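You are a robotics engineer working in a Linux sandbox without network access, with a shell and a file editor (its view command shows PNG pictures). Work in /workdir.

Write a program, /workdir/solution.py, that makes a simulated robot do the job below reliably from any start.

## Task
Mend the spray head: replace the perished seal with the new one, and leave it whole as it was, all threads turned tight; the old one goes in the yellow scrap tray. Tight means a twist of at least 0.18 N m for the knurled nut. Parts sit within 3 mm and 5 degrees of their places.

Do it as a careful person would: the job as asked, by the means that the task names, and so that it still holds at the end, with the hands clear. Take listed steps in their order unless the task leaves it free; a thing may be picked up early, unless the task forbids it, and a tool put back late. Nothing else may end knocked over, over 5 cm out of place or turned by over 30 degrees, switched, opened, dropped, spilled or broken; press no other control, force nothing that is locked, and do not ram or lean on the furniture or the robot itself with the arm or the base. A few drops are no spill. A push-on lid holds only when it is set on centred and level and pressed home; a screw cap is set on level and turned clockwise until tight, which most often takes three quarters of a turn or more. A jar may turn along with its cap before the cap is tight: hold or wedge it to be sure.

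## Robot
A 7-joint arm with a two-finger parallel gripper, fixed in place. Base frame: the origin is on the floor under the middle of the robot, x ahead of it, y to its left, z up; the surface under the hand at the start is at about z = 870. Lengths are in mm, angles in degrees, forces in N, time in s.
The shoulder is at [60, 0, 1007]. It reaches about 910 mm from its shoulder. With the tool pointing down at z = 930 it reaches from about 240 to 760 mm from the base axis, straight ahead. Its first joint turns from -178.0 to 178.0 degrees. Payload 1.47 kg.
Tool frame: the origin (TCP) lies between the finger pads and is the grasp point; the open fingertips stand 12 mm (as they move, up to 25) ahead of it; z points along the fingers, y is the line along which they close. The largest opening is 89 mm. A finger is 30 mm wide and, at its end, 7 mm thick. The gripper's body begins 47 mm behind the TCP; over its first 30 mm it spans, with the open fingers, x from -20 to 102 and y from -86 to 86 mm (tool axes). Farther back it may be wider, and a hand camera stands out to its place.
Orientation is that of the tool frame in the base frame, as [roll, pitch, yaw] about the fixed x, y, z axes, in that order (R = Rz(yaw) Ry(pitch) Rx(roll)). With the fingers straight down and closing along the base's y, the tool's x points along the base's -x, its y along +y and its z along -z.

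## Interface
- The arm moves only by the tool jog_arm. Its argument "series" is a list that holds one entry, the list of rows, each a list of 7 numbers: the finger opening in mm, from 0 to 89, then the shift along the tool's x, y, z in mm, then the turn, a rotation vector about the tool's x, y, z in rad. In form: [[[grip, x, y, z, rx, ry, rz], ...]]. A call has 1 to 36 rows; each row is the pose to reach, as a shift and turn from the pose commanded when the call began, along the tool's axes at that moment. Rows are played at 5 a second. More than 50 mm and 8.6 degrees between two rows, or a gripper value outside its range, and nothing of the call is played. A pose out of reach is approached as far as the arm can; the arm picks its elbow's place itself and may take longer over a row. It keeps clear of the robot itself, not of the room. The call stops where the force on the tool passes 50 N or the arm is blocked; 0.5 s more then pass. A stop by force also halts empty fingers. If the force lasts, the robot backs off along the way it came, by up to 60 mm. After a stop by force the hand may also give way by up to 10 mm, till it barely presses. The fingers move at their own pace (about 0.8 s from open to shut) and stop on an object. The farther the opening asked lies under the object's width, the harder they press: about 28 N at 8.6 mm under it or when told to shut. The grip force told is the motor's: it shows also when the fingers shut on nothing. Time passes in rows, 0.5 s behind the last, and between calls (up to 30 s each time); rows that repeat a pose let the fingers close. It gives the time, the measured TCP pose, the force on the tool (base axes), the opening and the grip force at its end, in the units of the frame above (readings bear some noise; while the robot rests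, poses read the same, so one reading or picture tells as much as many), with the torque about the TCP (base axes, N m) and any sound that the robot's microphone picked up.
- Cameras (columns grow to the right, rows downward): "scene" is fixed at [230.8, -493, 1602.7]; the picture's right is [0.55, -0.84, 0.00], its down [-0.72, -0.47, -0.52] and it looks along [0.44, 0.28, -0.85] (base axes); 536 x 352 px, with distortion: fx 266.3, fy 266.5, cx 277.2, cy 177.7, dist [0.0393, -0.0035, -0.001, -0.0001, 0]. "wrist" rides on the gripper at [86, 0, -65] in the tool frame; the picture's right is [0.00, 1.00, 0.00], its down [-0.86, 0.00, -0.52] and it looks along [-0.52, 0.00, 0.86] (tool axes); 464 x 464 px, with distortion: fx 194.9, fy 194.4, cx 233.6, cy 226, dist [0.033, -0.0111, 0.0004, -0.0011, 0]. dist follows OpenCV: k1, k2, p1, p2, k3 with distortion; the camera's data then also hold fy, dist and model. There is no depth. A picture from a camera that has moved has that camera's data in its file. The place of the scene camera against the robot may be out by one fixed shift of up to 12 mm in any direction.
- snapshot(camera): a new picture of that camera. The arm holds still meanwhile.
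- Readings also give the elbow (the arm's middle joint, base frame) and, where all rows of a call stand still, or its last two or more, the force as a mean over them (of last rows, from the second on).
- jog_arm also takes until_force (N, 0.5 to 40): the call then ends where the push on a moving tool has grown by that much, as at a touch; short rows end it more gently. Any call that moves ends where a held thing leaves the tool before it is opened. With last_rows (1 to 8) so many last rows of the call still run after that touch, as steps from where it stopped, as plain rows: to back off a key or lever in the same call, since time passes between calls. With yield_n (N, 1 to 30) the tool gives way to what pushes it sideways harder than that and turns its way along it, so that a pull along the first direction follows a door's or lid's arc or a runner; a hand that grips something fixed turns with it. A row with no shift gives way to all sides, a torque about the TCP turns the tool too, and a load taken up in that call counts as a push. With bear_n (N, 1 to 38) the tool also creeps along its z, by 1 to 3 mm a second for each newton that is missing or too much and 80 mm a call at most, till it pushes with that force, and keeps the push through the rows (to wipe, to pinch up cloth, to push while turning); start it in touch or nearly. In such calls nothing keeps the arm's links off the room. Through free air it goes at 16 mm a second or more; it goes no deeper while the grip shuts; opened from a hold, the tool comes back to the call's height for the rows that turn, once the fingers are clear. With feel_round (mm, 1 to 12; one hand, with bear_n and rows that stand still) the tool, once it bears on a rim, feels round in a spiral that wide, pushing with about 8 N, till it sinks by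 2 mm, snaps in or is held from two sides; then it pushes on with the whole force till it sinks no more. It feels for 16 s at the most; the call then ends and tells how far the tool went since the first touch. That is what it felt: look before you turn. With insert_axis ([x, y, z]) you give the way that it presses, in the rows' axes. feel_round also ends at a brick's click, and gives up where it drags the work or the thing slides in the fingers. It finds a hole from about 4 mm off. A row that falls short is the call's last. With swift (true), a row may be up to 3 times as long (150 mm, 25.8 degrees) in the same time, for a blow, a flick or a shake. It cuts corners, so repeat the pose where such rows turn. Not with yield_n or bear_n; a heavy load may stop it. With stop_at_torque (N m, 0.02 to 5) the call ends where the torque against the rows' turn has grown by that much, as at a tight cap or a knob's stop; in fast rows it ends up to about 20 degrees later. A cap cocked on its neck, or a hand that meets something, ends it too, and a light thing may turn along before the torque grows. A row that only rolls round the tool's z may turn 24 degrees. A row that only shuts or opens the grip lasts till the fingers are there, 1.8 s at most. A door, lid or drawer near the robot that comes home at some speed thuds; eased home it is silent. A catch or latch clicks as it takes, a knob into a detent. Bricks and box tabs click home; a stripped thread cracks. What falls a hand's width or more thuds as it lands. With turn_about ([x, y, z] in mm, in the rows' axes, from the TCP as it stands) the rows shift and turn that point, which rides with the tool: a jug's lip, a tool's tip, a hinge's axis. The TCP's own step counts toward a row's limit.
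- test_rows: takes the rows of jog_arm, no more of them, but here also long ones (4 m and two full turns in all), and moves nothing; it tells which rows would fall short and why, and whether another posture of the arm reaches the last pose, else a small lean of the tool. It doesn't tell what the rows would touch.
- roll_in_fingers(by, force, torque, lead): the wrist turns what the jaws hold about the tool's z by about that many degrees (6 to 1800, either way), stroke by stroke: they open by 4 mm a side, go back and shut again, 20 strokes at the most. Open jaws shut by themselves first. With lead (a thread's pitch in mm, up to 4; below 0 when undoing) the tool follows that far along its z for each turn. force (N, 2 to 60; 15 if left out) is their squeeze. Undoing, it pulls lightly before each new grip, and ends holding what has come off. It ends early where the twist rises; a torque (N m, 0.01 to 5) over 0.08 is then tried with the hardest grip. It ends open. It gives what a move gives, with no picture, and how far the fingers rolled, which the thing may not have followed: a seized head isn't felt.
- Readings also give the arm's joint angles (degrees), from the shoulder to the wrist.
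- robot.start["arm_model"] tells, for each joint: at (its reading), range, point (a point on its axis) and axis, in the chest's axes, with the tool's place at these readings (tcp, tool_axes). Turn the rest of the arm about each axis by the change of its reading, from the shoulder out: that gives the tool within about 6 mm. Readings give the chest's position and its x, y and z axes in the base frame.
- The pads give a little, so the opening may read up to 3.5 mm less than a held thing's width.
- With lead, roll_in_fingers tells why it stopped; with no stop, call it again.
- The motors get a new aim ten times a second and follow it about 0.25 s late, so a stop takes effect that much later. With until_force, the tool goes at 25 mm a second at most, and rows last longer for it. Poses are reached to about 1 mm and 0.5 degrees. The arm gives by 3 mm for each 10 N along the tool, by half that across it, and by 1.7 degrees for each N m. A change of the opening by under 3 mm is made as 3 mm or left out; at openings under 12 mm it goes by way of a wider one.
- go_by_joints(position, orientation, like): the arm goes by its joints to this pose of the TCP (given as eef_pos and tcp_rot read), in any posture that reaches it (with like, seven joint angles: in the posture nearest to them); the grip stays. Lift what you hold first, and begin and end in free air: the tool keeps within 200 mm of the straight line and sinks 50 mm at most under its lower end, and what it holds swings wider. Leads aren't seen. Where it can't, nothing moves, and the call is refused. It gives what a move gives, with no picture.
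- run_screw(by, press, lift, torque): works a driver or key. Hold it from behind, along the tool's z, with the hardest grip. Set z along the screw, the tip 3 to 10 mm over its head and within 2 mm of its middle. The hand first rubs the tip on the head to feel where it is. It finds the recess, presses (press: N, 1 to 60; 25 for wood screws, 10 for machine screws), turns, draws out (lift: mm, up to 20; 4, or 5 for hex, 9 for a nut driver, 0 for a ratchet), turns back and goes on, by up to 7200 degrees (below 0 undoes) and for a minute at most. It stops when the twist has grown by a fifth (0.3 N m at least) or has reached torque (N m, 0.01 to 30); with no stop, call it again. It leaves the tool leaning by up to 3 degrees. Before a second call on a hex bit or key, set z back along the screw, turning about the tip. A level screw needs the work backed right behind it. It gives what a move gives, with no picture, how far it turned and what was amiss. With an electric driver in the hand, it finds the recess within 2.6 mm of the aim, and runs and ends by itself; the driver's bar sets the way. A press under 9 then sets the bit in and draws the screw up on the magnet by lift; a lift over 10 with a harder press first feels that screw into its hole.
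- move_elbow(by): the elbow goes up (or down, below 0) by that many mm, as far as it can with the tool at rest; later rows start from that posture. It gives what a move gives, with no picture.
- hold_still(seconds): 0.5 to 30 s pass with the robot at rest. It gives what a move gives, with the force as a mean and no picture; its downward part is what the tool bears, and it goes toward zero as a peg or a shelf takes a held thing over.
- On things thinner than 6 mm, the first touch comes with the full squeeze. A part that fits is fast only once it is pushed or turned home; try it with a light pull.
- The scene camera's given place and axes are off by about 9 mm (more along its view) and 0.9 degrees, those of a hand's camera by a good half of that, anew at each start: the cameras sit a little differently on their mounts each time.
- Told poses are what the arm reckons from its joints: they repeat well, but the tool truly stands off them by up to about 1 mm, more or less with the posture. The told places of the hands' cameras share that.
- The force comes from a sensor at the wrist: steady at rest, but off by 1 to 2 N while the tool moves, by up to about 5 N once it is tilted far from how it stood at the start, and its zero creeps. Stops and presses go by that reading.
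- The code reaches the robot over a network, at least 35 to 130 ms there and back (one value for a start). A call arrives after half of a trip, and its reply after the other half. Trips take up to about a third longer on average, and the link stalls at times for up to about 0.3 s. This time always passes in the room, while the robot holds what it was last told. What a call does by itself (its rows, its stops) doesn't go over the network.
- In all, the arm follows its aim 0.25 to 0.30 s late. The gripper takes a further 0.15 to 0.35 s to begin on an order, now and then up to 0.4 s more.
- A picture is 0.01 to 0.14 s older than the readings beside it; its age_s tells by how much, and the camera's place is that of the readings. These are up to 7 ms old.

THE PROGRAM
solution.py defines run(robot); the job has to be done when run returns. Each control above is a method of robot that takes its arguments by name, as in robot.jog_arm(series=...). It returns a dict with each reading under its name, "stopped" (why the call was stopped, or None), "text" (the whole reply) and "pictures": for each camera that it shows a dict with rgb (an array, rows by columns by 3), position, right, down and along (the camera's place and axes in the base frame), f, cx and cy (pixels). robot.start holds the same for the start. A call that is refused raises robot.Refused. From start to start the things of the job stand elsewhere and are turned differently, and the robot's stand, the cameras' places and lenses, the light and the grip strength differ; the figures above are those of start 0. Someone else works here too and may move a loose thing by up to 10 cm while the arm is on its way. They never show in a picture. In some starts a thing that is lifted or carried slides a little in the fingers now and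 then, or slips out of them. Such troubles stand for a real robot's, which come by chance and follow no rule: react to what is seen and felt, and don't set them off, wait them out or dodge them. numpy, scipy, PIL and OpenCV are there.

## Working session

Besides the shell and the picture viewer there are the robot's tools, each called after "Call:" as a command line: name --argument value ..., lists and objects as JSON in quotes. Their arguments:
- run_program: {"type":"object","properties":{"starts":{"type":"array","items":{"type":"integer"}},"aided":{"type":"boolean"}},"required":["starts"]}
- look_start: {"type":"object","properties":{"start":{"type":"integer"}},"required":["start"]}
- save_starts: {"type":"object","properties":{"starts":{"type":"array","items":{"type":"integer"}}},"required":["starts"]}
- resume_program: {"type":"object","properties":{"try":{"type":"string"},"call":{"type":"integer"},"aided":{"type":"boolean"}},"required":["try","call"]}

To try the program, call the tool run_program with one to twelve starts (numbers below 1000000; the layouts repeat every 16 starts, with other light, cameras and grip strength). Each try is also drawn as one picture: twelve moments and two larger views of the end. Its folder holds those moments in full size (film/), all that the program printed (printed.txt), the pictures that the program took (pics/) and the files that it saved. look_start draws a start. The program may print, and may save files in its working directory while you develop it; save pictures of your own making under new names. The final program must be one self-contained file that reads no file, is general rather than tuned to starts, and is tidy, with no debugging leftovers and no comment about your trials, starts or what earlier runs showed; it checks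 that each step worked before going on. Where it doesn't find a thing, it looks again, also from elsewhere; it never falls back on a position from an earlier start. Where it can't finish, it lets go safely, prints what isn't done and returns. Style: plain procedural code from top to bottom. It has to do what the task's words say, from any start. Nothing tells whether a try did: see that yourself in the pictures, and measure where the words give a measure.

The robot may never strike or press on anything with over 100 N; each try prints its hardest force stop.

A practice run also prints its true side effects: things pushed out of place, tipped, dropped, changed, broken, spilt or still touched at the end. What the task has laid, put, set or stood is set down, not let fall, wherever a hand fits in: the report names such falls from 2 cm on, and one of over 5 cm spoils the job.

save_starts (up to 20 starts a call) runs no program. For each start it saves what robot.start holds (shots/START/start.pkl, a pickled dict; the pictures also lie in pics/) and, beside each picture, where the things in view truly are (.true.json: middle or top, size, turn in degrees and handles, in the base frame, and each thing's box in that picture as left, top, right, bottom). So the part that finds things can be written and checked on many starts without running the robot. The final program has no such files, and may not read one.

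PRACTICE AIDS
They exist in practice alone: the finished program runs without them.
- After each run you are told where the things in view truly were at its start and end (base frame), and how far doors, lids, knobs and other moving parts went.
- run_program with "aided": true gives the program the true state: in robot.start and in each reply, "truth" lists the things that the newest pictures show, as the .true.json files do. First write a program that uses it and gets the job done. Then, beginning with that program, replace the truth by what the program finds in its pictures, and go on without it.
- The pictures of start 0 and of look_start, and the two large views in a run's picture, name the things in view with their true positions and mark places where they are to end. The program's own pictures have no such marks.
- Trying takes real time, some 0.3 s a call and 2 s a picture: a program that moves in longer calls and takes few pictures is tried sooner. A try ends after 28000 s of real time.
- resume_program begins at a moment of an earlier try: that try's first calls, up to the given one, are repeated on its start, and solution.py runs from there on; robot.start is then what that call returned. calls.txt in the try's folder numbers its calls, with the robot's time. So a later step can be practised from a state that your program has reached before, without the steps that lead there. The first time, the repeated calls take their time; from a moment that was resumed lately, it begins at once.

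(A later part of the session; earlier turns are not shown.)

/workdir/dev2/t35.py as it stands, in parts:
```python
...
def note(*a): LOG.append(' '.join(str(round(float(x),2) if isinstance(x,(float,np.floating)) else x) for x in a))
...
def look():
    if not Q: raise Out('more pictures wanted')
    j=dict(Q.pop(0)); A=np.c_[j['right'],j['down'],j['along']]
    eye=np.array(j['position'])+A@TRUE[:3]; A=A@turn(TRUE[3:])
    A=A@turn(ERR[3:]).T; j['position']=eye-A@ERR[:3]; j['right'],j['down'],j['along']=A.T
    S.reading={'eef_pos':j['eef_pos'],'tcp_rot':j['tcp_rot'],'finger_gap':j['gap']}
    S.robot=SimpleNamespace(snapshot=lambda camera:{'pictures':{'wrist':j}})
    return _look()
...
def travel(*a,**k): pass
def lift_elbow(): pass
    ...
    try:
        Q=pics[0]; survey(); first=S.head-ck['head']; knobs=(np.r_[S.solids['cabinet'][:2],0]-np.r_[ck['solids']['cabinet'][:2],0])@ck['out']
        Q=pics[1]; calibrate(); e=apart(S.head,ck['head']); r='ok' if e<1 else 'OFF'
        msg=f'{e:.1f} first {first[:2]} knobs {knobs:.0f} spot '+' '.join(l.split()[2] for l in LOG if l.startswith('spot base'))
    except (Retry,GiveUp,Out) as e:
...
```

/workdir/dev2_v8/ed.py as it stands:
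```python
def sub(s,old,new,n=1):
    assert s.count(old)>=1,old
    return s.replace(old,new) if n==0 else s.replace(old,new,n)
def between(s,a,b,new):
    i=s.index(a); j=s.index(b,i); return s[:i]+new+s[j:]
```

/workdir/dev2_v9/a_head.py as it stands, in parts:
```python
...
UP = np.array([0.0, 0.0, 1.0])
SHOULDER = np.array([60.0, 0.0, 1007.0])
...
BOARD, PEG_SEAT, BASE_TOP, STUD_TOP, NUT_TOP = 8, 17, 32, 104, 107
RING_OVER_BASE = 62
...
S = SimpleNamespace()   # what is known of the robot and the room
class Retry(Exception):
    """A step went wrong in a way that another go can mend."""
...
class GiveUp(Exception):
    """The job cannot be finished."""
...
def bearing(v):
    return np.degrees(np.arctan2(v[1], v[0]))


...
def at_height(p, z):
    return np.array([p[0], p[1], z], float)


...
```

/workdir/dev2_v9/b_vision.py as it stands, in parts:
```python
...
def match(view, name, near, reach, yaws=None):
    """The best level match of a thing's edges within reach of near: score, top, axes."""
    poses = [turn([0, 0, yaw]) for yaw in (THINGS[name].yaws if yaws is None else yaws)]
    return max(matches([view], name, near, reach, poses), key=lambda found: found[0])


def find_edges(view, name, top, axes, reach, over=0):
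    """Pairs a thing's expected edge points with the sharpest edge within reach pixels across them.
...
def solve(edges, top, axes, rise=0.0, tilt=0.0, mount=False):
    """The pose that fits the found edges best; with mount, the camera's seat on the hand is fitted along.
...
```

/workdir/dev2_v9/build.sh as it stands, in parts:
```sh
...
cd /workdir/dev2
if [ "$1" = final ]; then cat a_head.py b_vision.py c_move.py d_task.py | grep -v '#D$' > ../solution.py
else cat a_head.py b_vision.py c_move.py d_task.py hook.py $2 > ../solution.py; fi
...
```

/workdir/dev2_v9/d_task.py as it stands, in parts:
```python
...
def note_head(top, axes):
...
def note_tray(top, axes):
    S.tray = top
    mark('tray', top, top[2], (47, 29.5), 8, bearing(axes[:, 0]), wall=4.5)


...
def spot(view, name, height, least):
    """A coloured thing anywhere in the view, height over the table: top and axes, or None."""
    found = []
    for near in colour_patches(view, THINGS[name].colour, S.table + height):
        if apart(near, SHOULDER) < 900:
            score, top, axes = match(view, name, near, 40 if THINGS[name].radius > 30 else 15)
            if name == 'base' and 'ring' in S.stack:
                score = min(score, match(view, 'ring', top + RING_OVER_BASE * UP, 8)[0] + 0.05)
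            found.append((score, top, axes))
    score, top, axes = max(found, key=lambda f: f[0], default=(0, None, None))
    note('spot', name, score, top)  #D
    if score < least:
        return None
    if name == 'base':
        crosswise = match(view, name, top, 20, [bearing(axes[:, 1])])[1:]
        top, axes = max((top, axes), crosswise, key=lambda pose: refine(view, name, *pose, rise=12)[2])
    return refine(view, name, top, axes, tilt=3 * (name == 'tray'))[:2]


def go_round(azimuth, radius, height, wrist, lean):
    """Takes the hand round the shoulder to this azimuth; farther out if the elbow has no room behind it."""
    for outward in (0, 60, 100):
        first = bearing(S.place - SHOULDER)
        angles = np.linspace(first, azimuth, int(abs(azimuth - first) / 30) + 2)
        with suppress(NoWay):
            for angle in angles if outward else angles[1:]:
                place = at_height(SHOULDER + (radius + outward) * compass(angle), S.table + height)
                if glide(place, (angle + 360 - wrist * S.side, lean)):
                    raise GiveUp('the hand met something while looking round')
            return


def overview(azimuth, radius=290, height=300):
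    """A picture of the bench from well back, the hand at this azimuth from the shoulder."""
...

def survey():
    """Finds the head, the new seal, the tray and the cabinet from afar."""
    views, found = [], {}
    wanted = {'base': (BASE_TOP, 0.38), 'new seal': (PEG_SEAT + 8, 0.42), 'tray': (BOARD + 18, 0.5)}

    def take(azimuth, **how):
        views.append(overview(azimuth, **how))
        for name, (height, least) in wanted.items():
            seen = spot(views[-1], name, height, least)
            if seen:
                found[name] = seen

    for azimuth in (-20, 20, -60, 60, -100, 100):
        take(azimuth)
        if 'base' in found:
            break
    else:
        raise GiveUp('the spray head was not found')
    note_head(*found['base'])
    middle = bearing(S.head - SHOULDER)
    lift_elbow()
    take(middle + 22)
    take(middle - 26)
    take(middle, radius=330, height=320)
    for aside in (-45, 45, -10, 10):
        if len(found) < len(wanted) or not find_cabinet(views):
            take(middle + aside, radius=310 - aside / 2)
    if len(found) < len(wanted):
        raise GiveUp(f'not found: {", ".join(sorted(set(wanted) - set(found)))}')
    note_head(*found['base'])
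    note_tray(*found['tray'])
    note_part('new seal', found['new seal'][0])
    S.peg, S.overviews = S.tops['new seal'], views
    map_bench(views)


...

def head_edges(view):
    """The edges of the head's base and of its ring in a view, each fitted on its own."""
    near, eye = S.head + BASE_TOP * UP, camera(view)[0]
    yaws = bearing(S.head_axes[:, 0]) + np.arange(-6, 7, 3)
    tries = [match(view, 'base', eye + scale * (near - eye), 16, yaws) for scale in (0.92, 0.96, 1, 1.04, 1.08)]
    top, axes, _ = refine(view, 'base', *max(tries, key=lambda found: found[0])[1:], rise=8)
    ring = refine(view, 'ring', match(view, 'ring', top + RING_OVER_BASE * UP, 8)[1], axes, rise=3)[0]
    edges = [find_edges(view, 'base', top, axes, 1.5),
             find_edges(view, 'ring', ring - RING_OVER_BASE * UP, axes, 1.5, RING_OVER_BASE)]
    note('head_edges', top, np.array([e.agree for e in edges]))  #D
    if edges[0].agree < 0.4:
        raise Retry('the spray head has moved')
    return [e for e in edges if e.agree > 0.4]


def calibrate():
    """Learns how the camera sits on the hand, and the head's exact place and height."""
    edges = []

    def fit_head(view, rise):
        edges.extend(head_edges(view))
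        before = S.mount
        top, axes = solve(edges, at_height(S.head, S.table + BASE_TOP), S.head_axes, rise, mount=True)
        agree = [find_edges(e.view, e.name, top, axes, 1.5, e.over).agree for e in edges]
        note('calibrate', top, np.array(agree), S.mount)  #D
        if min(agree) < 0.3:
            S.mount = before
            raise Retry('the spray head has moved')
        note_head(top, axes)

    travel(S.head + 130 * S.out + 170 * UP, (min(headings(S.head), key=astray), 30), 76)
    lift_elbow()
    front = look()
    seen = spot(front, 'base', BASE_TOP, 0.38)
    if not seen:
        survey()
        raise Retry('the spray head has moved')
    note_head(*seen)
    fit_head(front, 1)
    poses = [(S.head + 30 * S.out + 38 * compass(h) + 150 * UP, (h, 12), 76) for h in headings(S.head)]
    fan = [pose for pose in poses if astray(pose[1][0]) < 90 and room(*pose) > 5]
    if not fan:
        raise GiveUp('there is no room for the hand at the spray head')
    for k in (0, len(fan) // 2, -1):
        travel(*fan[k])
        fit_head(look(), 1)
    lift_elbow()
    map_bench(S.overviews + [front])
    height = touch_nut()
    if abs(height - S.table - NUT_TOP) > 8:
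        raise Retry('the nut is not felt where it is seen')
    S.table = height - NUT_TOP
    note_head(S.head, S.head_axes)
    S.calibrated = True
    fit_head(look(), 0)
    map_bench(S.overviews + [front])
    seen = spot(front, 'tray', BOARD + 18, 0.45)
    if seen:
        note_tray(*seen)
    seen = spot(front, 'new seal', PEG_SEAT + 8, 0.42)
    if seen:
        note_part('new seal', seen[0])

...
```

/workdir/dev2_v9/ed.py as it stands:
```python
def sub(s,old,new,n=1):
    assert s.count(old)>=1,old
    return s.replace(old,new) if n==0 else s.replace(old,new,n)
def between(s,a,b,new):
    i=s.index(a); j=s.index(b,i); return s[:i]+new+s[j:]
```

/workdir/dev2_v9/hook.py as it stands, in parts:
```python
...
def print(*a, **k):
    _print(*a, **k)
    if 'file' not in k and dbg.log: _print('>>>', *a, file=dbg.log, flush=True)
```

```bash
cd /workdir/dev2; python3 - <<'EOF'
exec(open('ed.py').read())
s=open('d_task.py').read()
s=sub(s,"""                score = min(score, match(view, 'ring', top + RING_OVER_BASE * UP, 8)[0] + 0.05)
""","""                rings = [match(view, 'ring', top + (RING_OVER_BASE + off) * UP, 14)[0] for off in range(-12, 13, 6)]
                score = min(score, max(rings) + 0.05)
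""")
head_edges=s[s.index("def head_edges(view):"):s.index("def calibrate():")]
s=s.replace(head_edges,'')
fit_head='''def fit_head(edges, view, rise=1):
    """Adds the head's edges in a view to those of earlier ones; fits its place and the camera's seat to them all."""
    more, before = head_edges(view), S.mount
    top, axes = solve(edges + more, at_height(S.head, S.table + BASE_TOP), S.head_axes, rise, mount=True)
    agree = [find_edges(e.view, e.name, top, axes, 1.5, e.over).agree for e in edges + more]
    note('calibrate', top, np.array(agree), S.mount)  #D
    if min(agree) < 0.3:
        S.mount = before
        raise Retry('the views of the spray head do not agree')
    edges.extend(more)
    note_head(top, axes)


'''
s=sub(s,"def go_round(",head_edges.replace("'the spray head has moved'","'the spray head is not seen where it was'")+fit_head+"def go_round(")
s=between(s,"def survey():","    middle = bearing(S.head - SHOULDER)\n    lift_elbow()",'''def survey():
    """Finds the head, the new seal, the tray and the cabinet from afar, and about how the camera sits on the hand."""
    views, edges, found = [], [], {}
    wanted = {'base': (BASE_TOP, 0.38), 'new seal': (PEG_SEAT + 8, 0.42), 'tray': (BOARD + 18, 0.5)}

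    def take(azimuth, **how):
        views.append(overview(azimuth, **how))
        for name, (height, least) in wanted.items():
            seen = spot(views[-1], name, height, least)
            if seen:
                found[name] = seen
            if seen and name == 'base':
                note_head(*seen)
                with suppress(Retry):
                    fit_head(edges, views[-1])

    for azimuth in (-20, 20, -60, 60, -100, 100):
        take(azimuth)
        if 'base' in found:
            break
    else:
        raise GiveUp('the spray head was not found')
''')
s=sub(s,"    note_head(*found['base'])\n    note_tray(*found['tray'])","    note_tray(*found['tray'])")
s=between(s,"    edges = []\n\n    def fit_head(view, rise):","    travel(S.head + 130 * S.out","    edges = []\n")
s=sub(s,"""        survey()
        raise Retry('the spray head has moved')
""","""        survey()
        raise Retry('the spray head is not seen where it was')
""")
s=sub(s,"fit_head(front, 1)","fit_head(edges, front)")
s=sub(s,"fit_head(look(), 1)","fit_head(edges, look())")
s=sub(s,"fit_head(look(), 0)","fit_head(edges, look(), 0)")
open('d_task.py','w').write(s)
EOF
sed -n '/^def spot/,/^def map_bench/p;/^def calibrate/,/^def see_head/p' d_task.py
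sed -i "s/Q=pics\[0\]; survey(); first/Q=pics[0]; survey(); m1=S.mount-ERR; nfit=sum(l.startswith('calibrate') for l in LOG); cab=dbg.cab; first/; s/msg=f'{e:.1f} first/msg=f'{e:.1f} m1 {m1} fits {nfit} cab {cab:.0f} first/" t35.py
export OMP_NUM_THREADS=1 OPENBLAS_NUM_THREADS=1
(timeout 560 python3 t35.py 0 2 > /tmp/a.txt 2>&1 &) ; time timeout 560 python3 t35.py 1 2 > /tmp/b.txt 2>&1; sleep 10; cat /tmp/a.txt /tmp/b.txt | cut -c1-520
```

```text
def spot(view, name, height, least):
    """A coloured thing anywhere in the view, height over the table: top and axes, or None."""
    found = []
    for near in colour_patches(view, THINGS[name].colour, S.table + height):
        if apart(near, SHOULDER) < 900:
            score, top, axes = match(view, name, near, 40 if THINGS[name].radius > 30 else 15)
            if name == 'base' and 'ring' in S.stack:
                rings = [match(view, 'ring', top + (RING_OVER_BASE + off) * UP, 14)[0] for off in range(-12, 13, 6)]
                score = min(score, max(rings) + 0.05)
            found.append((score, top, axes))
    score, top, axes = max(found, key=lambda f: f[0], default=(0, None, None))
    note('spot', name, score, top)  #D
    if score < least:
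        return None
    if name == 'base':
        crosswise = match(view, name, top, 20, [bearing(axes[:, 1])])[1:]
        top, axes = max((top, axes), crosswise, key=lambda pose: refine(view, name, *pose, rise=12)[2])
    return refine(view, name, top, axes, tilt=3 * (name == 'tray'))[:2]


def head_edges(view):
    """The edges of the head's base and of its ring in a view, each fitted on its own."""
    near, eye = S.head + BASE_TOP * UP, camera(view)[0]
    yaws = bearing(S.head_axes[:, 0]) + np.arange(-6, 7, 3)
    tries = [match(view, 'base', eye + scale * (near - eye), 16, yaws) for scale in (0.92, 0.96, 1, 1.04, 1.08)]
    top, axes, _ = refine(view, 'base', *max(tries, key=lambda found: found[0])[1:], rise=8)
    ring = refine(view, 'ring', match(view, 'ring', top + RING_OVER_BASE * UP, 8)[1], axes, rise=3)[0]
    edges = [find_edges(view, 'base', top, axes, 1.5),
             find_edges(view, 'ring', ring - RING_OVER_BASE * UP, axes, 1.5, RING_OVER_BASE)]
    note('head_edges', top, np.array([e.agree for e in edges]))  #D
    if edges[0].agree < 0.4:
        raise Retry('the spray head is not seen where it was')
    return [e for e in edges if e.agree > 0.4]


def fit_head(edges, view, rise=1):
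    """Adds the head's edges in a view to those of earlier ones; fits its place and the camera's seat to them all."""
    more, before = head_edges(view), S.mount
    top, axes = solve(edges + more, at_height(S.head, S.table + BASE_TOP), S.head_axes, rise, mount=True)
    agree = [find_edges(e.view, e.name, top, axes, 1.5, e.over).agree for e in edges + more]
    note('calibrate', top, np.array(agree), S.mount)  #D
    if min(agree) < 0.3:
        S.mount = before
        raise Retry('the views of the spray head do not agree')
    edges.extend(more)
    note_head(top, axes)


def go_round(azimuth, radius, height, wrist, lean):
    """Takes the hand round the shoulder to this azimuth; farther out if the elbow has no room behind it."""
    for outward in (0, 60, 100):
        first = bearing(S.place - SHOULDER)
        angles = np.linspace(first, azimuth, int(abs(azimuth - first) / 30) + 2)
        with suppress(NoWay):
            for angle in angles if outward else angles[1:]:
                place = at_height(SHOULDER + (radius + outward) * compass(angle), S.table + height)
                if glide(place, (angle + 360 - wrist * S.side, lean)):
                    raise GiveUp('the hand met something while looking round')
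            return


def overview(azimuth, radius=290, height=300):
    """A picture of the bench from well back, the hand at this azimuth from the shoulder."""
    if S.place[2] < S.table + 280:
        with suppress(NoWay):
            glide(at_height(S.place + 80 * S.out * ('cabinet' in S.solids), S.table + 300))
    go_round(azimuth, radius, height, 158, 30)
    return look()


def survey():
    """Finds the head, the new seal, the tray and the cabinet from afar, and about how the camera sits on the hand."""
    views, edges, found = [], [], {}
    wanted = {'base': (BASE_TOP, 0.38), 'new seal': (PEG_SEAT + 8, 0.42), 'tray': (BOARD + 18, 0.5)}

    def take(azimuth, **how):
        views.append(overview(azimuth, **how))
        for name, (height, least) in wanted.items():
            seen = spot(views[-1], name, height, least)
            if seen:
                found[name] = seen
            if seen and name == 'base':
                note_head(*seen)
                with suppress(Retry):
                    fit_head(edges, views[-1])

    for azimuth in (-20, 20, -60, 60, -100, 100):
        take(azimuth)
        if 'base' in found:
            break
    else:
        raise GiveUp('the spray head was not found')
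    middle = bearing(S.head - SHOULDER)
    lift_elbow()
    take(middle + 22)
    take(middle - 26)
    take(middle, radius=330, height=320)
    for aside in (-45, 45, -10, 10):
        if len(found) < len(wanted) or not find_cabinet(views):
            take(middle + aside, radius=310 - aside / 2)
    if len(found) < len(wanted):
        raise GiveUp(f'not found: {", ".join(sorted(set(wanted) - set(found)))}')
    note_tray(*found['tray'])
    note_part('new seal', found['new seal'][0])
    S.peg, S.overviews = S.tops['new seal'], views
    map_bench(views)


def map_bench(views):
def calibrate():
    """Learns how the camera sits on the hand, and the head's exact place and height."""
    edges = []
    travel(S.head + 130 * S.out + 170 * UP, (min(headings(S.head), key=astray), 30), 76)
    lift_elbow()
    front = look()
    seen = spot(front, 'base', BASE_TOP, 0.38)
    if not seen:
        survey()
        raise Retry('the spray head is not seen where it was')
    note_head(*seen)
    fit_head(edges, front)
    poses = [(S.head + 30 * S.out + 38 * compass(h) + 150 * UP, (h, 12), 76) for h in headings(S.head)]
    fan = [pose for pose in poses if astray(pose[1][0]) < 90 and room(*pose) > 5]
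    if not fan:
        raise GiveUp('there is no room for the hand at the spray head')
    for k in (0, len(fan) // 2, -1):
        travel(*fan[k])
        fit_head(edges, look())
    lift_elbow()
    map_bench(S.overviews + [front])
    height = touch_nut()
    if abs(height - S.table - NUT_TOP) > 8:
        raise Retry('the nut is not felt where it is seen')
    S.table = height - NUT_TOP
    note_head(S.head, S.head_axes)
    S.calibrated = True
    fit_head(edges, look(), 0)
    map_bench(S.overviews + [front])
    seen = spot(front, 'tray', BOARD + 18, 0.45)
    if seen:
        note_tray(*seen)
    seen = spot(front, 'new seal', PEG_SEAT + 8, 0.42)
    if seen:
        note_part('new seal', seen[0])


def see_head(view):
301/ [  3.2 -12.9 -22.   -0.7  -0.   -1.2] ok 0.0 m1 [-0.   5.3  0.6  0.3  0.3  0. ] fits 4 cab 20 first [5.1 1. ] knobs -1 spot 0.57 0.64 0.53 0.59 0.64
303/ [ -6.1  -3.6 -10.5   0.2  -0.4   1.1] ok 0.0 m1 [ 2.6  0.4  0.7 -0.2  0.2 -0.4] fits 4 cab 21 first [2.9 3. ] knobs 1 spot 0.61 0.67 0.58 0.5 0.59
305/ [13.5 -7.2 12.6  0.1  0.4 -1. ] ok 0.0 m1 [-1.1 -1.8 -1.  -0.5 -0.5  0.1] fits 4 cab 17 first [ 2.1 -4.8] knobs -5 spot 0.57 0.61 0.55 0.56 0.63
307/ [-1.6  6.   4.4 -0.2 -0.7 -0.8] ok 0.1 m1 [-0.1  3.5  0.   0.1  0.3 -0. ] fits 4 cab 18 first [3.7 1.3] knobs -2 spot 0.62 0.64 0.54 0.64 0.63
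311/ [ 3.4  5.8  0.7  0.6 -0.1 -0.4] ok 0.0 m1 [-0.8  0.5 -0.2 -0.2  0.2  0.2] fits 4 cab 23 first [ 1.6 -1.9] knobs -1 spot 0.56 0.63 0.53 0.59 0.65
402/ [  1.7  -8.9 -25.7   0.4  -1.5   0.4] ok 0.0 m1 [ 0.4  1.7  0.2  0.1 -0.4 -0. ] fits 4 cab 22 first [ 1.3 -1.4] knobs -1 spot 0.63 0.72 0.62 0.65 0.63
404/ [ 3.2 -4.9  5.5  0.6  0.2 -0. ] ok 0.0 m1 [-2.2  3.9  2.7  0.  -0.2  0.3] fits 3 cab 29 first [ 2.8 -5.2] knobs -4 spot 0.6 0.55 0.36 0.62 0.64
406/ [13.  -7.9 -8.  -1.  -0.9  1. ] ok 0.1 m1 [ 1.7  0.5 -0.1 -0.1 -0.2 -0.2] fits 4 cab 20 first [ 2.7 -0.5] knobs -0 spot 0.58 0.66 0.56 0.58 0.61
410/ [-2.6 -0.7 10.3 -1.   0.4 -0.8] ok 0.0 m1 [-0.9  0.2 -0.6 -0.3 -0.2  0.2] fits 4 cab 22 first [ 2.3 -2.3] knobs -12 spot 0.57 0.67 0.56 0.6 0.65
413/ [  9.3 -10.5  -7.4  -0.8   1.5   0.5] ok 0.0 m1 [-4.6  3.7 -1.2  0.2 -0.8  0.5] fits 4 cab 21 first [ -0.4 -12. ] knobs -7 spot 0.5 0.63 0.49 0.59 0.63
415/ [  0.5  11.3 -14.3   0.6  -0.4  -1. ] ok 0.0 m1 [ 3.1 -0.1  0.1 -0.2 -0.1 -0.1] fits 4 cab 25 first [1.5 3.3] knobs 2 spot 0.56 0.67 0.61 0.52 0.64
2009/ [  9.  -14.4  14.1  -0.4  -0.8   0.3] ok 0.1 m1 [ 2.2  2.1 -0.5 -0.1  0.5 -0.1] fits 3 cab 28 first [5.2 4.4] knobs 0 spot 0.6 0.54 0.36 0.62 0.6
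2030/ [ -1.7   5.1 -16.4   1.7  -0.3  -0.4] ok 0.0 m1 [ 1.4  0.   1.8 -0.4 -0.2  0.2] fits 4 cab 27 first [ 3.2 -1.2] knobs -3 spot 0.61 0.56 0.42 0.6 0.63
2038/ [  3.8 -15.3  26.4  -0.2   0.   -0. ] ok 0.0 m1 [-0.4  2.4  0.5  0.  -0.2  0.2] fits 4 cab 30 first [ 1.3 -2.2] knobs -2 spot 0.58 0.6 0.44 0.69 0.64
2043/ [-8.  -2.7  4.5 -0.8  0.4 -1.7] ok 0.0 m1 [ 0.8  1.1  0.1 -0.   0.6 -0.1] fits 4 cab 28 first [-0.9  5.3] knobs 1 spot 0.61 0.68 0.61 0.55 0.6
2067/ [  8.5  17.9 -15.4   0.1  -0.1  -0.3] ok 0.0 m1 [-1.9  1.8  2.   0.2 -0.2  0.3] fits 4 cab 28 first [-1.9 -2. ] knobs -0 spot 0.57 0.57 0.4 0.65 0.64
212/ [ -3.2 -11.3  14.6   0.2   0.7  -0.1] ok 0.0 m1 [ 6.1 -0.9 -1.1 -0.5  0.3 -0.2] fits 4 cab 17 first [4.3 7.1] knobs 3 spot 0.53 0.64 0.52 0.6 0.63
215/ [ 2.7 -2.8 -2.3  0.2 -0.7 -1.3] ok 0.0 m1 [-4.6  3.  -0.9  0.2 -0.2  0.6] fits 4 cab 20 first [ 0.9 -7.9] knobs -3 spot 0.54 0.6 0.51 0.56 0.63
Counter({'ok': 18})
300/ [-2.3 -7.5 -0.6 -0.  -0.1 -0.5] ok 0.0 m1 [-0.   0.4 -0.9 -0.2 -0.1  0.1] fits 3 cab 33 first [ 2.4 -0.7] knobs -2 spot 0.59 0.54 0.37 0.6 0.65
302/ [ -0.2  -5.2 -28.7  -0.1  -0.3   1.1] ok 0.1 m1 [ 1.8  0.6  0.4 -0.4  0.3 -0.2] fits 4 cab 23 first [1.3 2.5] knobs 5 spot 0.56 0.62 0.55 0.59 0.65
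304/ [-8.7 -2.6 -0.8  0.  -0.3 -0.4] ok 0.0 m1 [ 1.4  1.4 -0.3 -0.2  0.  -0.2] fits 3 cab 32 first [3.4 0.1] knobs -0 spot 0.58 0.52 0.37 0.59 0.63
306/ [-7.5 -4.7 -3.5 -1.5  1.4 -0.8] ok 0.1 m1 [-0.2  1.3 -0.1  0.2  0.2 -0.3] fits 4 cab 21 first [0.2 0.9] knobs -0 spot 0.67 0.63 0.47 0.66 0.61
308/ [  9.5   2.1 -17.8   0.   -0.    0.5] ok 0.1 m1 [-0.9  0.1  2.  -0.1 -0.2  0.4] fits 4 cab 26 first [ 1.9 -3.5] knobs -4 spot 0.61 0.56 0.4 0.63 0.63
401/ [-6.8  0.8 10.9 -0.7 -0.3 -1.1] ok 0.0 m1 [ 4.4  0.6 -0.2 -0.2 -0.2  0.2] fits 3 cab 34 first [4.  2.8] knobs -2 spot 0.61 0.58 0.37 0.61 0.64
403/ [ 5.3  5.9 -4.3  0.2  0.6  0.5] ok 0.0 m1 [-1.2 -1.1 -0.1 -0.2 -0.3  0.2] fits 4 cab 22 first [-0.1 -2.8] knobs -4 spot 0.65 0.65 0.59 0.67 0.65
405/ [  1.3  18.6 -12.1  -0.   -1.1  -0.9] ok 0.0 m1 [ 2.   1.7  1.9  0.1  0.5 -0.3] fits 4 cab 27 first [6.  3.4] knobs -2 spot 0.22 0.1 0.58 0.67 0.56 0.65 0.64
409/ [-4.5 -5.8 -1.7  0.8  0.5 -0.5] ok 0.0 m1 [ 0.3 -1.7 -1.7 -0.5 -0.6  0.1] fits 4 cab 16 first [ 2.8 -3.5] knobs -8 spot 0.56 0.65 0.54 0.57 0.62
412/ [-7.4  0.   3.2 -1.2 -0.2 -0.3] ok 0.0 m1 [ 1.4  1.   0.6 -0.1 -0.  -0.1] fits 4 cab 23 first [2.4 1.7] knobs -2 spot 0.55 0.64 0.53 0.59 0.64
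414/ [-11.1  -6.3  13.4  -0.    0.6   1.1] ok 0.0 m1 [ 0.5  1.4  0.1 -0.1 -0.2  0.2] fits 4 cab 18 first [ 2.1 -0.8] knobs 2 spot 0.54 0.62 0.55 0.59 0.65
400005/ [-0.6 -5.6  1.1 -0.   0.5 -0.4] ok 0.0 m1 [-0.6  3.2  0.5  0.3 -0.1 -0. ] fits 4 cab 26 first [ 0.6 -1.9] knobs 0 spot 0.23 0.1 0.65 0.65 0.55 0.64 0.62
2021/ [-0.6 -5.5 -9.5  0.7 -0.  -0.3] ok 0.0 m1 [ 5.2  3.7  1.6  0.3  0.5 -0.5] fits 4 cab 27 first [6.5 4.8] knobs -2 spot 0.23 0.09 0.55 0.65 0.54 0.63 0.62
2031/ [ 0.8  3.6  9.3  0.2 -0.  -0.2] ok 0.0 m1 [ 0.3  0.   0.4 -0.2  0.   0. ] fits 4 cab 31 first [ 1.5 -0.8] knobs 0 spot 0.65 0.61 0.45 0.63 0.62
2039/ [14.7  5.6 12.6 -0.2 -1.   0.6] ok 0.0 m1 [-7.2  0.1 -1.7 -0.1  1.1 -0. ] fits 3 cab 30 first [1.3 3.1] knobs -1 spot 0.56 0.54 0.36 0.59 0.66
2053/ [-1.1 10.  -5.4  1.6 -0.2  0. ] ok 0.0 m1 [ 2.4  4.5  2.2  0.4  0.5 -0.3] fits 4 cab 30 first [5.4 2.4] knobs -2 spot 0.24 0.1 0.57 0.65 0.56 0.65 0.64
2085/ [-10.6  11.   -0.5  -0.8  -0.    0.6] ok 0.0 m1 [ 3.2  3.3 -0.1  0.3 -0.3  0.2] fits 4 cab 25 first [0.  0.1] knobs -1 spot 0.25 0.09 0.57 0.67 0.56 0.66 0.63
213/ [ 1.9 -7.9 -3.   0.3  0.1 -1.2] ok 0.0 m1 [2.8 2.4 1.  0.1 0.1 0. ] fits 4 cab 23 first [3.9 2.2] knobs -2 spot 0.25 0.06 0.6 0.69 0.6 0.68 0.67
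Counter({'ok': 18})
real	4m0.704s
user	3m55.485s
sys	0m3.027s
```

```bash
cd /workdir/dev2; cat build.sh; ./build.sh final; wc -l ../solution.py; diff ../solution.py ../final_v3.py; awk 'length>120' ../solution.py; grep -n 'dbg\|note(\|#D' ../solution.py
```

```text
#!/bin/bash
cd /workdir/dev2
if [ "$1" = final ]; then cat a_head.py b_vision.py c_move.py d_task.py | grep -v '#D$' > ../solution.py
else cat a_head.py b_vision.py c_move.py d_task.py hook.py $2 > ../solution.py; fi
python3 -m py_compile ../solution.py && wc -l ../solution.py
1557 ../solution.py
1557 ../solution.py
648,649c648
<                 rings = [match(view, 'ring', top + (RING_OVER_BASE + off) * UP, 14)[0] for off in range(-12, 13, 6)]
<                 score = min(score, max(rings) + 0.05)
---
>                 score = min(score, match(view, 'ring', top + RING_OVER_BASE * UP, 8)[0] + 0.05)
660,685d658
< def head_edges(view):
<     """The edges of the head's base and of its ring in a view, each fitted on its own."""
<     near, eye = S.head + BASE_TOP * UP, camera(view)[0]
<     yaws = bearing(S.head_axes[:, 0]) + np.arange(-6, 7, 3)
<     tries = [match(view, 'base', eye + scale * (near - eye), 16, yaws) for scale in (0.92, 0.96, 1, 1.04, 1.08)]
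<     top, axes, _ = refine(view, 'base', *max(tries, key=lambda found: found[0])[1:], rise=8)
<     ring = refine(view, 'ring', match(view, 'ring', top + RING_OVER_BASE * UP, 8)[1], axes, rise=3)[0]
<     edges = [find_edges(view, 'base', top, axes, 1.5),
<              find_edges(view, 'ring', ring - RING_OVER_BASE * UP, axes, 1.5, RING_OVER_BASE)]
<     if edges[0].agree < 0.4:
<         raise Retry('the spray head is not seen where it was')
<     return [e for e in edges if e.agree > 0.4]
< 
< 
< def fit_head(edges, view, rise=1):
<     """Adds the head's edges in a view to those of earlier ones; fits its place and the camera's seat to them all."""
<     more, before = head_edges(view), S.mount
<     top, axes = solve(edges + more, at_height(S.head, S.table + BASE_TOP), S.head_axes, rise, mount=True)
<     agree = [find_edges(e.view, e.name, top, axes, 1.5, e.over).agree for e in edges + more]
<     if min(agree) < 0.3:
<         S.mount = before
<         raise Retry('the views of the spray head do not agree')
<     edges.extend(more)
<     note_head(top, axes)
< 
< 
709,710c682,683
<     """Finds the head, the new seal, the tray and the cabinet from afar, and about how the camera sits on the hand."""
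<     views, edges, found = [], [], {}
---
>     """Finds the head, the new seal, the tray and the cabinet from afar."""
>     views, found = [], {}
719,722d691
<             if seen and name == 'base':
<                 note_head(*seen)
<                 with suppress(Retry):
<                     fit_head(edges, views[-1])
729a699
>     note_head(*found['base'])
739a710
>     note_head(*found['base'])
798a770,783
> def head_edges(view):
>     """The edges of the head's base and of its ring in a view, each fitted on its own."""
>     near, eye = S.head + BASE_TOP * UP, camera(view)[0]
>     yaws = bearing(S.head_axes[:, 0]) + np.arange(-6, 7, 3)
>     tries = [match(view, 'base', eye + scale * (near - eye), 16, yaws) for scale in (0.92, 0.96, 1, 1.04, 1.08)]
>     top, axes, _ = refine(view, 'base', *max(tries, key=lambda found: found[0])[1:], rise=8)
>     ring = refine(view, 'ring', match(view, 'ring', top + RING_OVER_BASE * UP, 8)[1], axes, rise=3)[0]
>     edges = [find_edges(view, 'base', top, axes, 1.5),
>              find_edges(view, 'ring', ring - RING_OVER_BASE * UP, axes, 1.5, RING_OVER_BASE)]
>     if edges[0].agree < 0.4:
>         raise Retry('the spray head has moved')
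>     return [e for e in edges if e.agree > 0.4]
> 
> 
801a787,797
> 
>     def fit_head(view, rise):
>         edges.extend(head_edges(view))
>         before = S.mount
>         top, axes = solve(edges, at_height(S.head, S.table + BASE_TOP), S.head_axes, rise, mount=True)
>         agree = [find_edges(e.view, e.name, top, axes, 1.5, e.over).agree for e in edges]
>         if min(agree) < 0.3:
>             S.mount = before
>             raise Retry('the spray head has moved')
>         note_head(top, axes)
> 
808c804
<         raise Retry('the spray head is not seen where it was')
---
>         raise Retry('the spray head has moved')
810c806
<     fit_head(edges, front)
---
>     fit_head(front, 1)
817c813
<         fit_head(edges, look())
---
>         fit_head(look(), 1)
826c822
<     fit_head(edges, look(), 0)
---
>     fit_head(look(), 0)
```

```bash
cd /workdir; cp solution.py final_v4.py; python3 -m pyflakes solution.py 2>/dev/null | head; python3 - <<'E'
import ast,re
s=open('/workdir/solution.py').read()
t=ast.parse(s)
names=[]
for n in t.body:
    if isinstance(n,ast.FunctionDef): names.append(n.name)
    elif isinstance(n,ast.Assign):
        for x in n.targets:
            for y in ast.walk(x):
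                if isinstance(y,ast.Name): names.append(y.id)
for n in names:
    if len(re.findall(r'\b'+n+r'\b',s))<2: print('unused',n)
E
sed -n 625,835p solution.py
```

```text
def note_tray(top, axes):
    S.tray = top
    mark('tray', top, top[2], (47, 29.5), 8, bearing(axes[:, 0]), wall=4.5)


def note_part(name, top):
    S.tops[name] = top
    mark(name, top, top[2], radius=THINGS[name].radius)


def seated(name):
    """The middle of a part's top when it sits on the head."""
    return S.head + (THINGS[name].seat + THINGS[name].height) * UP


def spot(view, name, height, least):
    """A coloured thing anywhere in the view, height over the table: top and axes, or None."""
    found = []
    for near in colour_patches(view, THINGS[name].colour, S.table + height):
        if apart(near, SHOULDER) < 900:
            score, top, axes = match(view, name, near, 40 if THINGS[name].radius > 30 else 15)
            if name == 'base' and 'ring' in S.stack:
                rings = [match(view, 'ring', top + (RING_OVER_BASE + off) * UP, 14)[0] for off in range(-12, 13, 6)]
                score = min(score, max(rings) + 0.05)
            found.append((score, top, axes))
    score, top, axes = max(found, key=lambda f: f[0], default=(0, None, None))
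    if score < least:
        return None
    if name == 'base':
        crosswise = match(view, name, top, 20, [bearing(axes[:, 1])])[1:]
        top, axes = max((top, axes), crosswise, key=lambda pose: refine(view, name, *pose, rise=12)[2])
    return refine(view, name, top, axes, tilt=3 * (name == 'tray'))[:2]


def head_edges(view):
    """The edges of the head's base and of its ring in a view, each fitted on its own."""
    near, eye = S.head + BASE_TOP * UP, camera(view)[0]
    yaws = bearing(S.head_axes[:, 0]) + np.arange(-6, 7, 3)
    tries = [match(view, 'base', eye + scale * (near - eye), 16, yaws) for scale in (0.92, 0.96, 1, 1.04, 1.08)]
    top, axes, _ = refine(view, 'base', *max(tries, key=lambda found: found[0])[1:], rise=8)
    ring = refine(view, 'ring', match(view, 'ring', top + RING_OVER_BASE * UP, 8)[1], axes, rise=3)[0]
    edges = [find_edges(view, 'base', top, axes, 1.5),
             find_edges(view, 'ring', ring - RING_OVER_BASE * UP, axes, 1.5, RING_OVER_BASE)]
    if edges[0].agree < 0.4:
        raise Retry('the spray head is not seen where it was')
    return [e for e in edges if e.agree > 0.4]


def fit_head(edges, view, rise=1):
    """Adds the head's edges in a view to those of earlier ones; fits its place and the camera's seat to them all."""
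    more, before = head_edges(view), S.mount
    top, axes = solve(edges + more, at_height(S.head, S.table + BASE_TOP), S.head_axes, rise, mount=True)
    agree = [find_edges(e.view, e.name, top, axes, 1.5, e.over).agree for e in edges + more]
    if min(agree) < 0.3:
        S.mount = before
        raise Retry('the views of the spray head do not agree')
    edges.extend(more)
    note_head(top, axes)


def go_round(azimuth, radius, height, wrist, lean):
    """Takes the hand round the shoulder to this azimuth; farther out if the elbow has no room behind it."""
    for outward in (0, 60, 100):
        first = bearing(S.place - SHOULDER)
        angles = np.linspace(first, azimuth, int(abs(azimuth - first) / 30) + 2)
        with suppress(NoWay):
            for angle in angles if outward else angles[1:]:
                place = at_height(SHOULDER + (radius + outward) * compass(angle), S.table + height)
                if glide(place, (angle + 360 - wrist * S.side, lean)):
                    raise GiveUp('the hand met something while looking round')
            return


def overview(azimuth, radius=290, height=300):
    """A picture of the bench from well back, the hand at this azimuth from the shoulder."""
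    if S.place[2] < S.table + 280:
        with suppress(NoWay):
            glide(at_height(S.place + 80 * S.out * ('cabinet' in S.solids), S.table + 300))
    go_round(azimuth, radius, height, 158, 30)
    return look()


def survey():
    """Finds the head, the new seal, the tray and the cabinet from afar, and about how the camera sits on the hand."""
    views, edges, found = [], [], {}
    wanted = {'base': (BASE_TOP, 0.38), 'new seal': (PEG_SEAT + 8, 0.42), 'tray': (BOARD + 18, 0.5)}

    def take(azimuth, **how):
        views.append(overview(azimuth, **how))
        for name, (height, least) in wanted.items():
            seen = spot(views[-1], name, height, least)
            if seen:
                found[name] = seen
            if seen and name == 'base':
                note_head(*seen)
                with suppress(Retry):
                    fit_head(edges, views[-1])

    for azimuth in (-20, 20, -60, 60, -100, 100):
        take(azimuth)
        if 'base' in found:
            break
    else:
        raise GiveUp('the spray head was not found')
    middle = bearing(S.head - SHOULDER)
    lift_elbow()
    take(middle + 22)
    take(middle - 26)
    take(middle, radius=330, height=320)
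    for aside in (-45, 45, -10, 10):
        if len(found) < len(wanted) or not find_cabinet(views):
            take(middle + aside, radius=310 - aside / 2)
    if len(found) < len(wanted):
        raise GiveUp(f'not found: {", ".join(sorted(set(wanted) - set(found)))}')
    note_tray(*found['tray'])
    note_part('new seal', found['new seal'][0])
    S.peg, S.overviews = S.tops['new seal'], views
    map_bench(views)


def map_bench(views):
    """Notes the cabinet over the bench and the board under the work, and closes off what lies beyond its ends."""
    cabinet = find_cabinet(views)
    if cabinet:
        S.out, knob = cabinet
        yaw, lowest = bearing(S.out), S.table + KNOB_ROWS[0]
        mark('cabinet', knob - 224 * S.out, 2000, (200, 900), yaw=yaw, z_foot=lowest - 36)
        for k in range(-3, 4):
            mark(f'knobs {k}', knob + k * KNOB_PITCH * compass(yaw + 90) - 12 * S.out, 2000, (14, 14), yaw=yaw,
                 z_foot=lowest - 13)
    elif 'cabinet' not in S.solids:
        S.out = compass(bearing(SHOULDER - S.head))
    along = np.cross(UP, S.out)
    along *= np.sign((S.head - S.peg) @ along)
    mark('board', S.peg + 88 * along + 34 * S.out, S.table + BOARD, (210, 75), yaw=bearing(along))
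    mark('beyond', S.peg + 500 * along + 75 * S.out, S.table + 270, (200, 275), yaw=bearing(along))
    mark('dish', S.peg - 210 * along + 140 * S.out, S.table + 42, radius=80)


def over_head(stance, gap, clear=16):
    """The TCP place that keeps the fingertips clear by so much over the tight nut."""
    corner = tool_axes(stance)[:, 2] * fingertip(gap) - 15 * np.sin(np.radians(stance[1])) * UP
    return S.head + (NUT_TOP + clear) * UP - corner


def pick_side():
    """Winds the wrist to that side of its end stop on which the camera can face away from the cabinet."""
    azimuth = bearing(S.head - SHOULDER)
    skew = (bearing(S.out) - bearing((S.head + S.peg) / 2 - SHOULDER)) % 360 - 180
    if skew * S.side < -6:
        set_gap(44)
        go_round(azimuth, 290, 300, 150, 0)
        S.side = -S.side
        go_round(azimuth, 290, 300, 150, 0)


def touch_nut():
    """The height of the nut's top, felt with the shut fingers."""
    task = (lambda s: [over_head(s, 0), over_head(s, 0, 0)], 44, ('stack',))
    stance = plan_move(task, task)
    corner = np.array([15.0 * (stance[1] > 0), 0, fingertip(0)])
    aside = 8 * compass(stance[0]) * (stance[1] > 0)
    place = S.head + NUT_TOP * UP - tool_axes(stance) @ corner + aside
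    travel(place + 16 * UP, stance, 0)
    if not glide(place + 4 * UP, pace=2, until_force=3) and not glide(place - 8 * UP, pace=0.8, until_force=3):
        raise Retry('the nut was not felt')
    place, axes = measured()
    height = (place + axes @ corner)[2]
    rise(16)
    glide(S.place, gap=44)
    return height


def calibrate():
    """Learns how the camera sits on the hand, and the head's exact place and height."""
    edges = []
    travel(S.head + 130 * S.out + 170 * UP, (min(headings(S.head), key=astray), 30), 76)
    lift_elbow()
    front = look()
    seen = spot(front, 'base', BASE_TOP, 0.38)
    if not seen:
        survey()
        raise Retry('the spray head is not seen where it was')
    note_head(*seen)
    fit_head(edges, front)
    poses = [(S.head + 30 * S.out + 38 * compass(h) + 150 * UP, (h, 12), 76) for h in headings(S.head)]
    fan = [pose for pose in poses if astray(pose[1][0]) < 90 and room(*pose) > 5]
    if not fan:
        raise GiveUp('there is no room for the hand at the spray head')
    for k in (0, len(fan) // 2, -1):
        travel(*fan[k])
        fit_head(edges, look())
    lift_elbow()
    map_bench(S.overviews + [front])
    height = touch_nut()
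    if abs(height - S.table - NUT_TOP) > 8:
        raise Retry('the nut is not felt where it is seen')
    S.table = height - NUT_TOP
    note_head(S.head, S.head_axes)
    S.calibrated = True
    fit_head(edges, look(), 0)
    map_bench(S.overviews + [front])
    seen = spot(front, 'tray', BOARD + 18, 0.45)
    if seen:
        note_tray(*seen)
    seen = spot(front, 'new seal', PEG_SEAT + 8, 0.42)
    if seen:
        note_part('new seal', seen[0])
```

```bash
cd /workdir; python3 -c "
for s in [665615,229602,998409,220811,554414,141600,363615,585603,707205,919207,482412,604813]: print(s,s%16)"; cmp solution.py final_v4.py
```

```text
665615 15
229602 2
998409 9
220811 11
554414 14
141600 0
363615 15
585603 3
707205 5
919207 7
482412 12
604813 13
```

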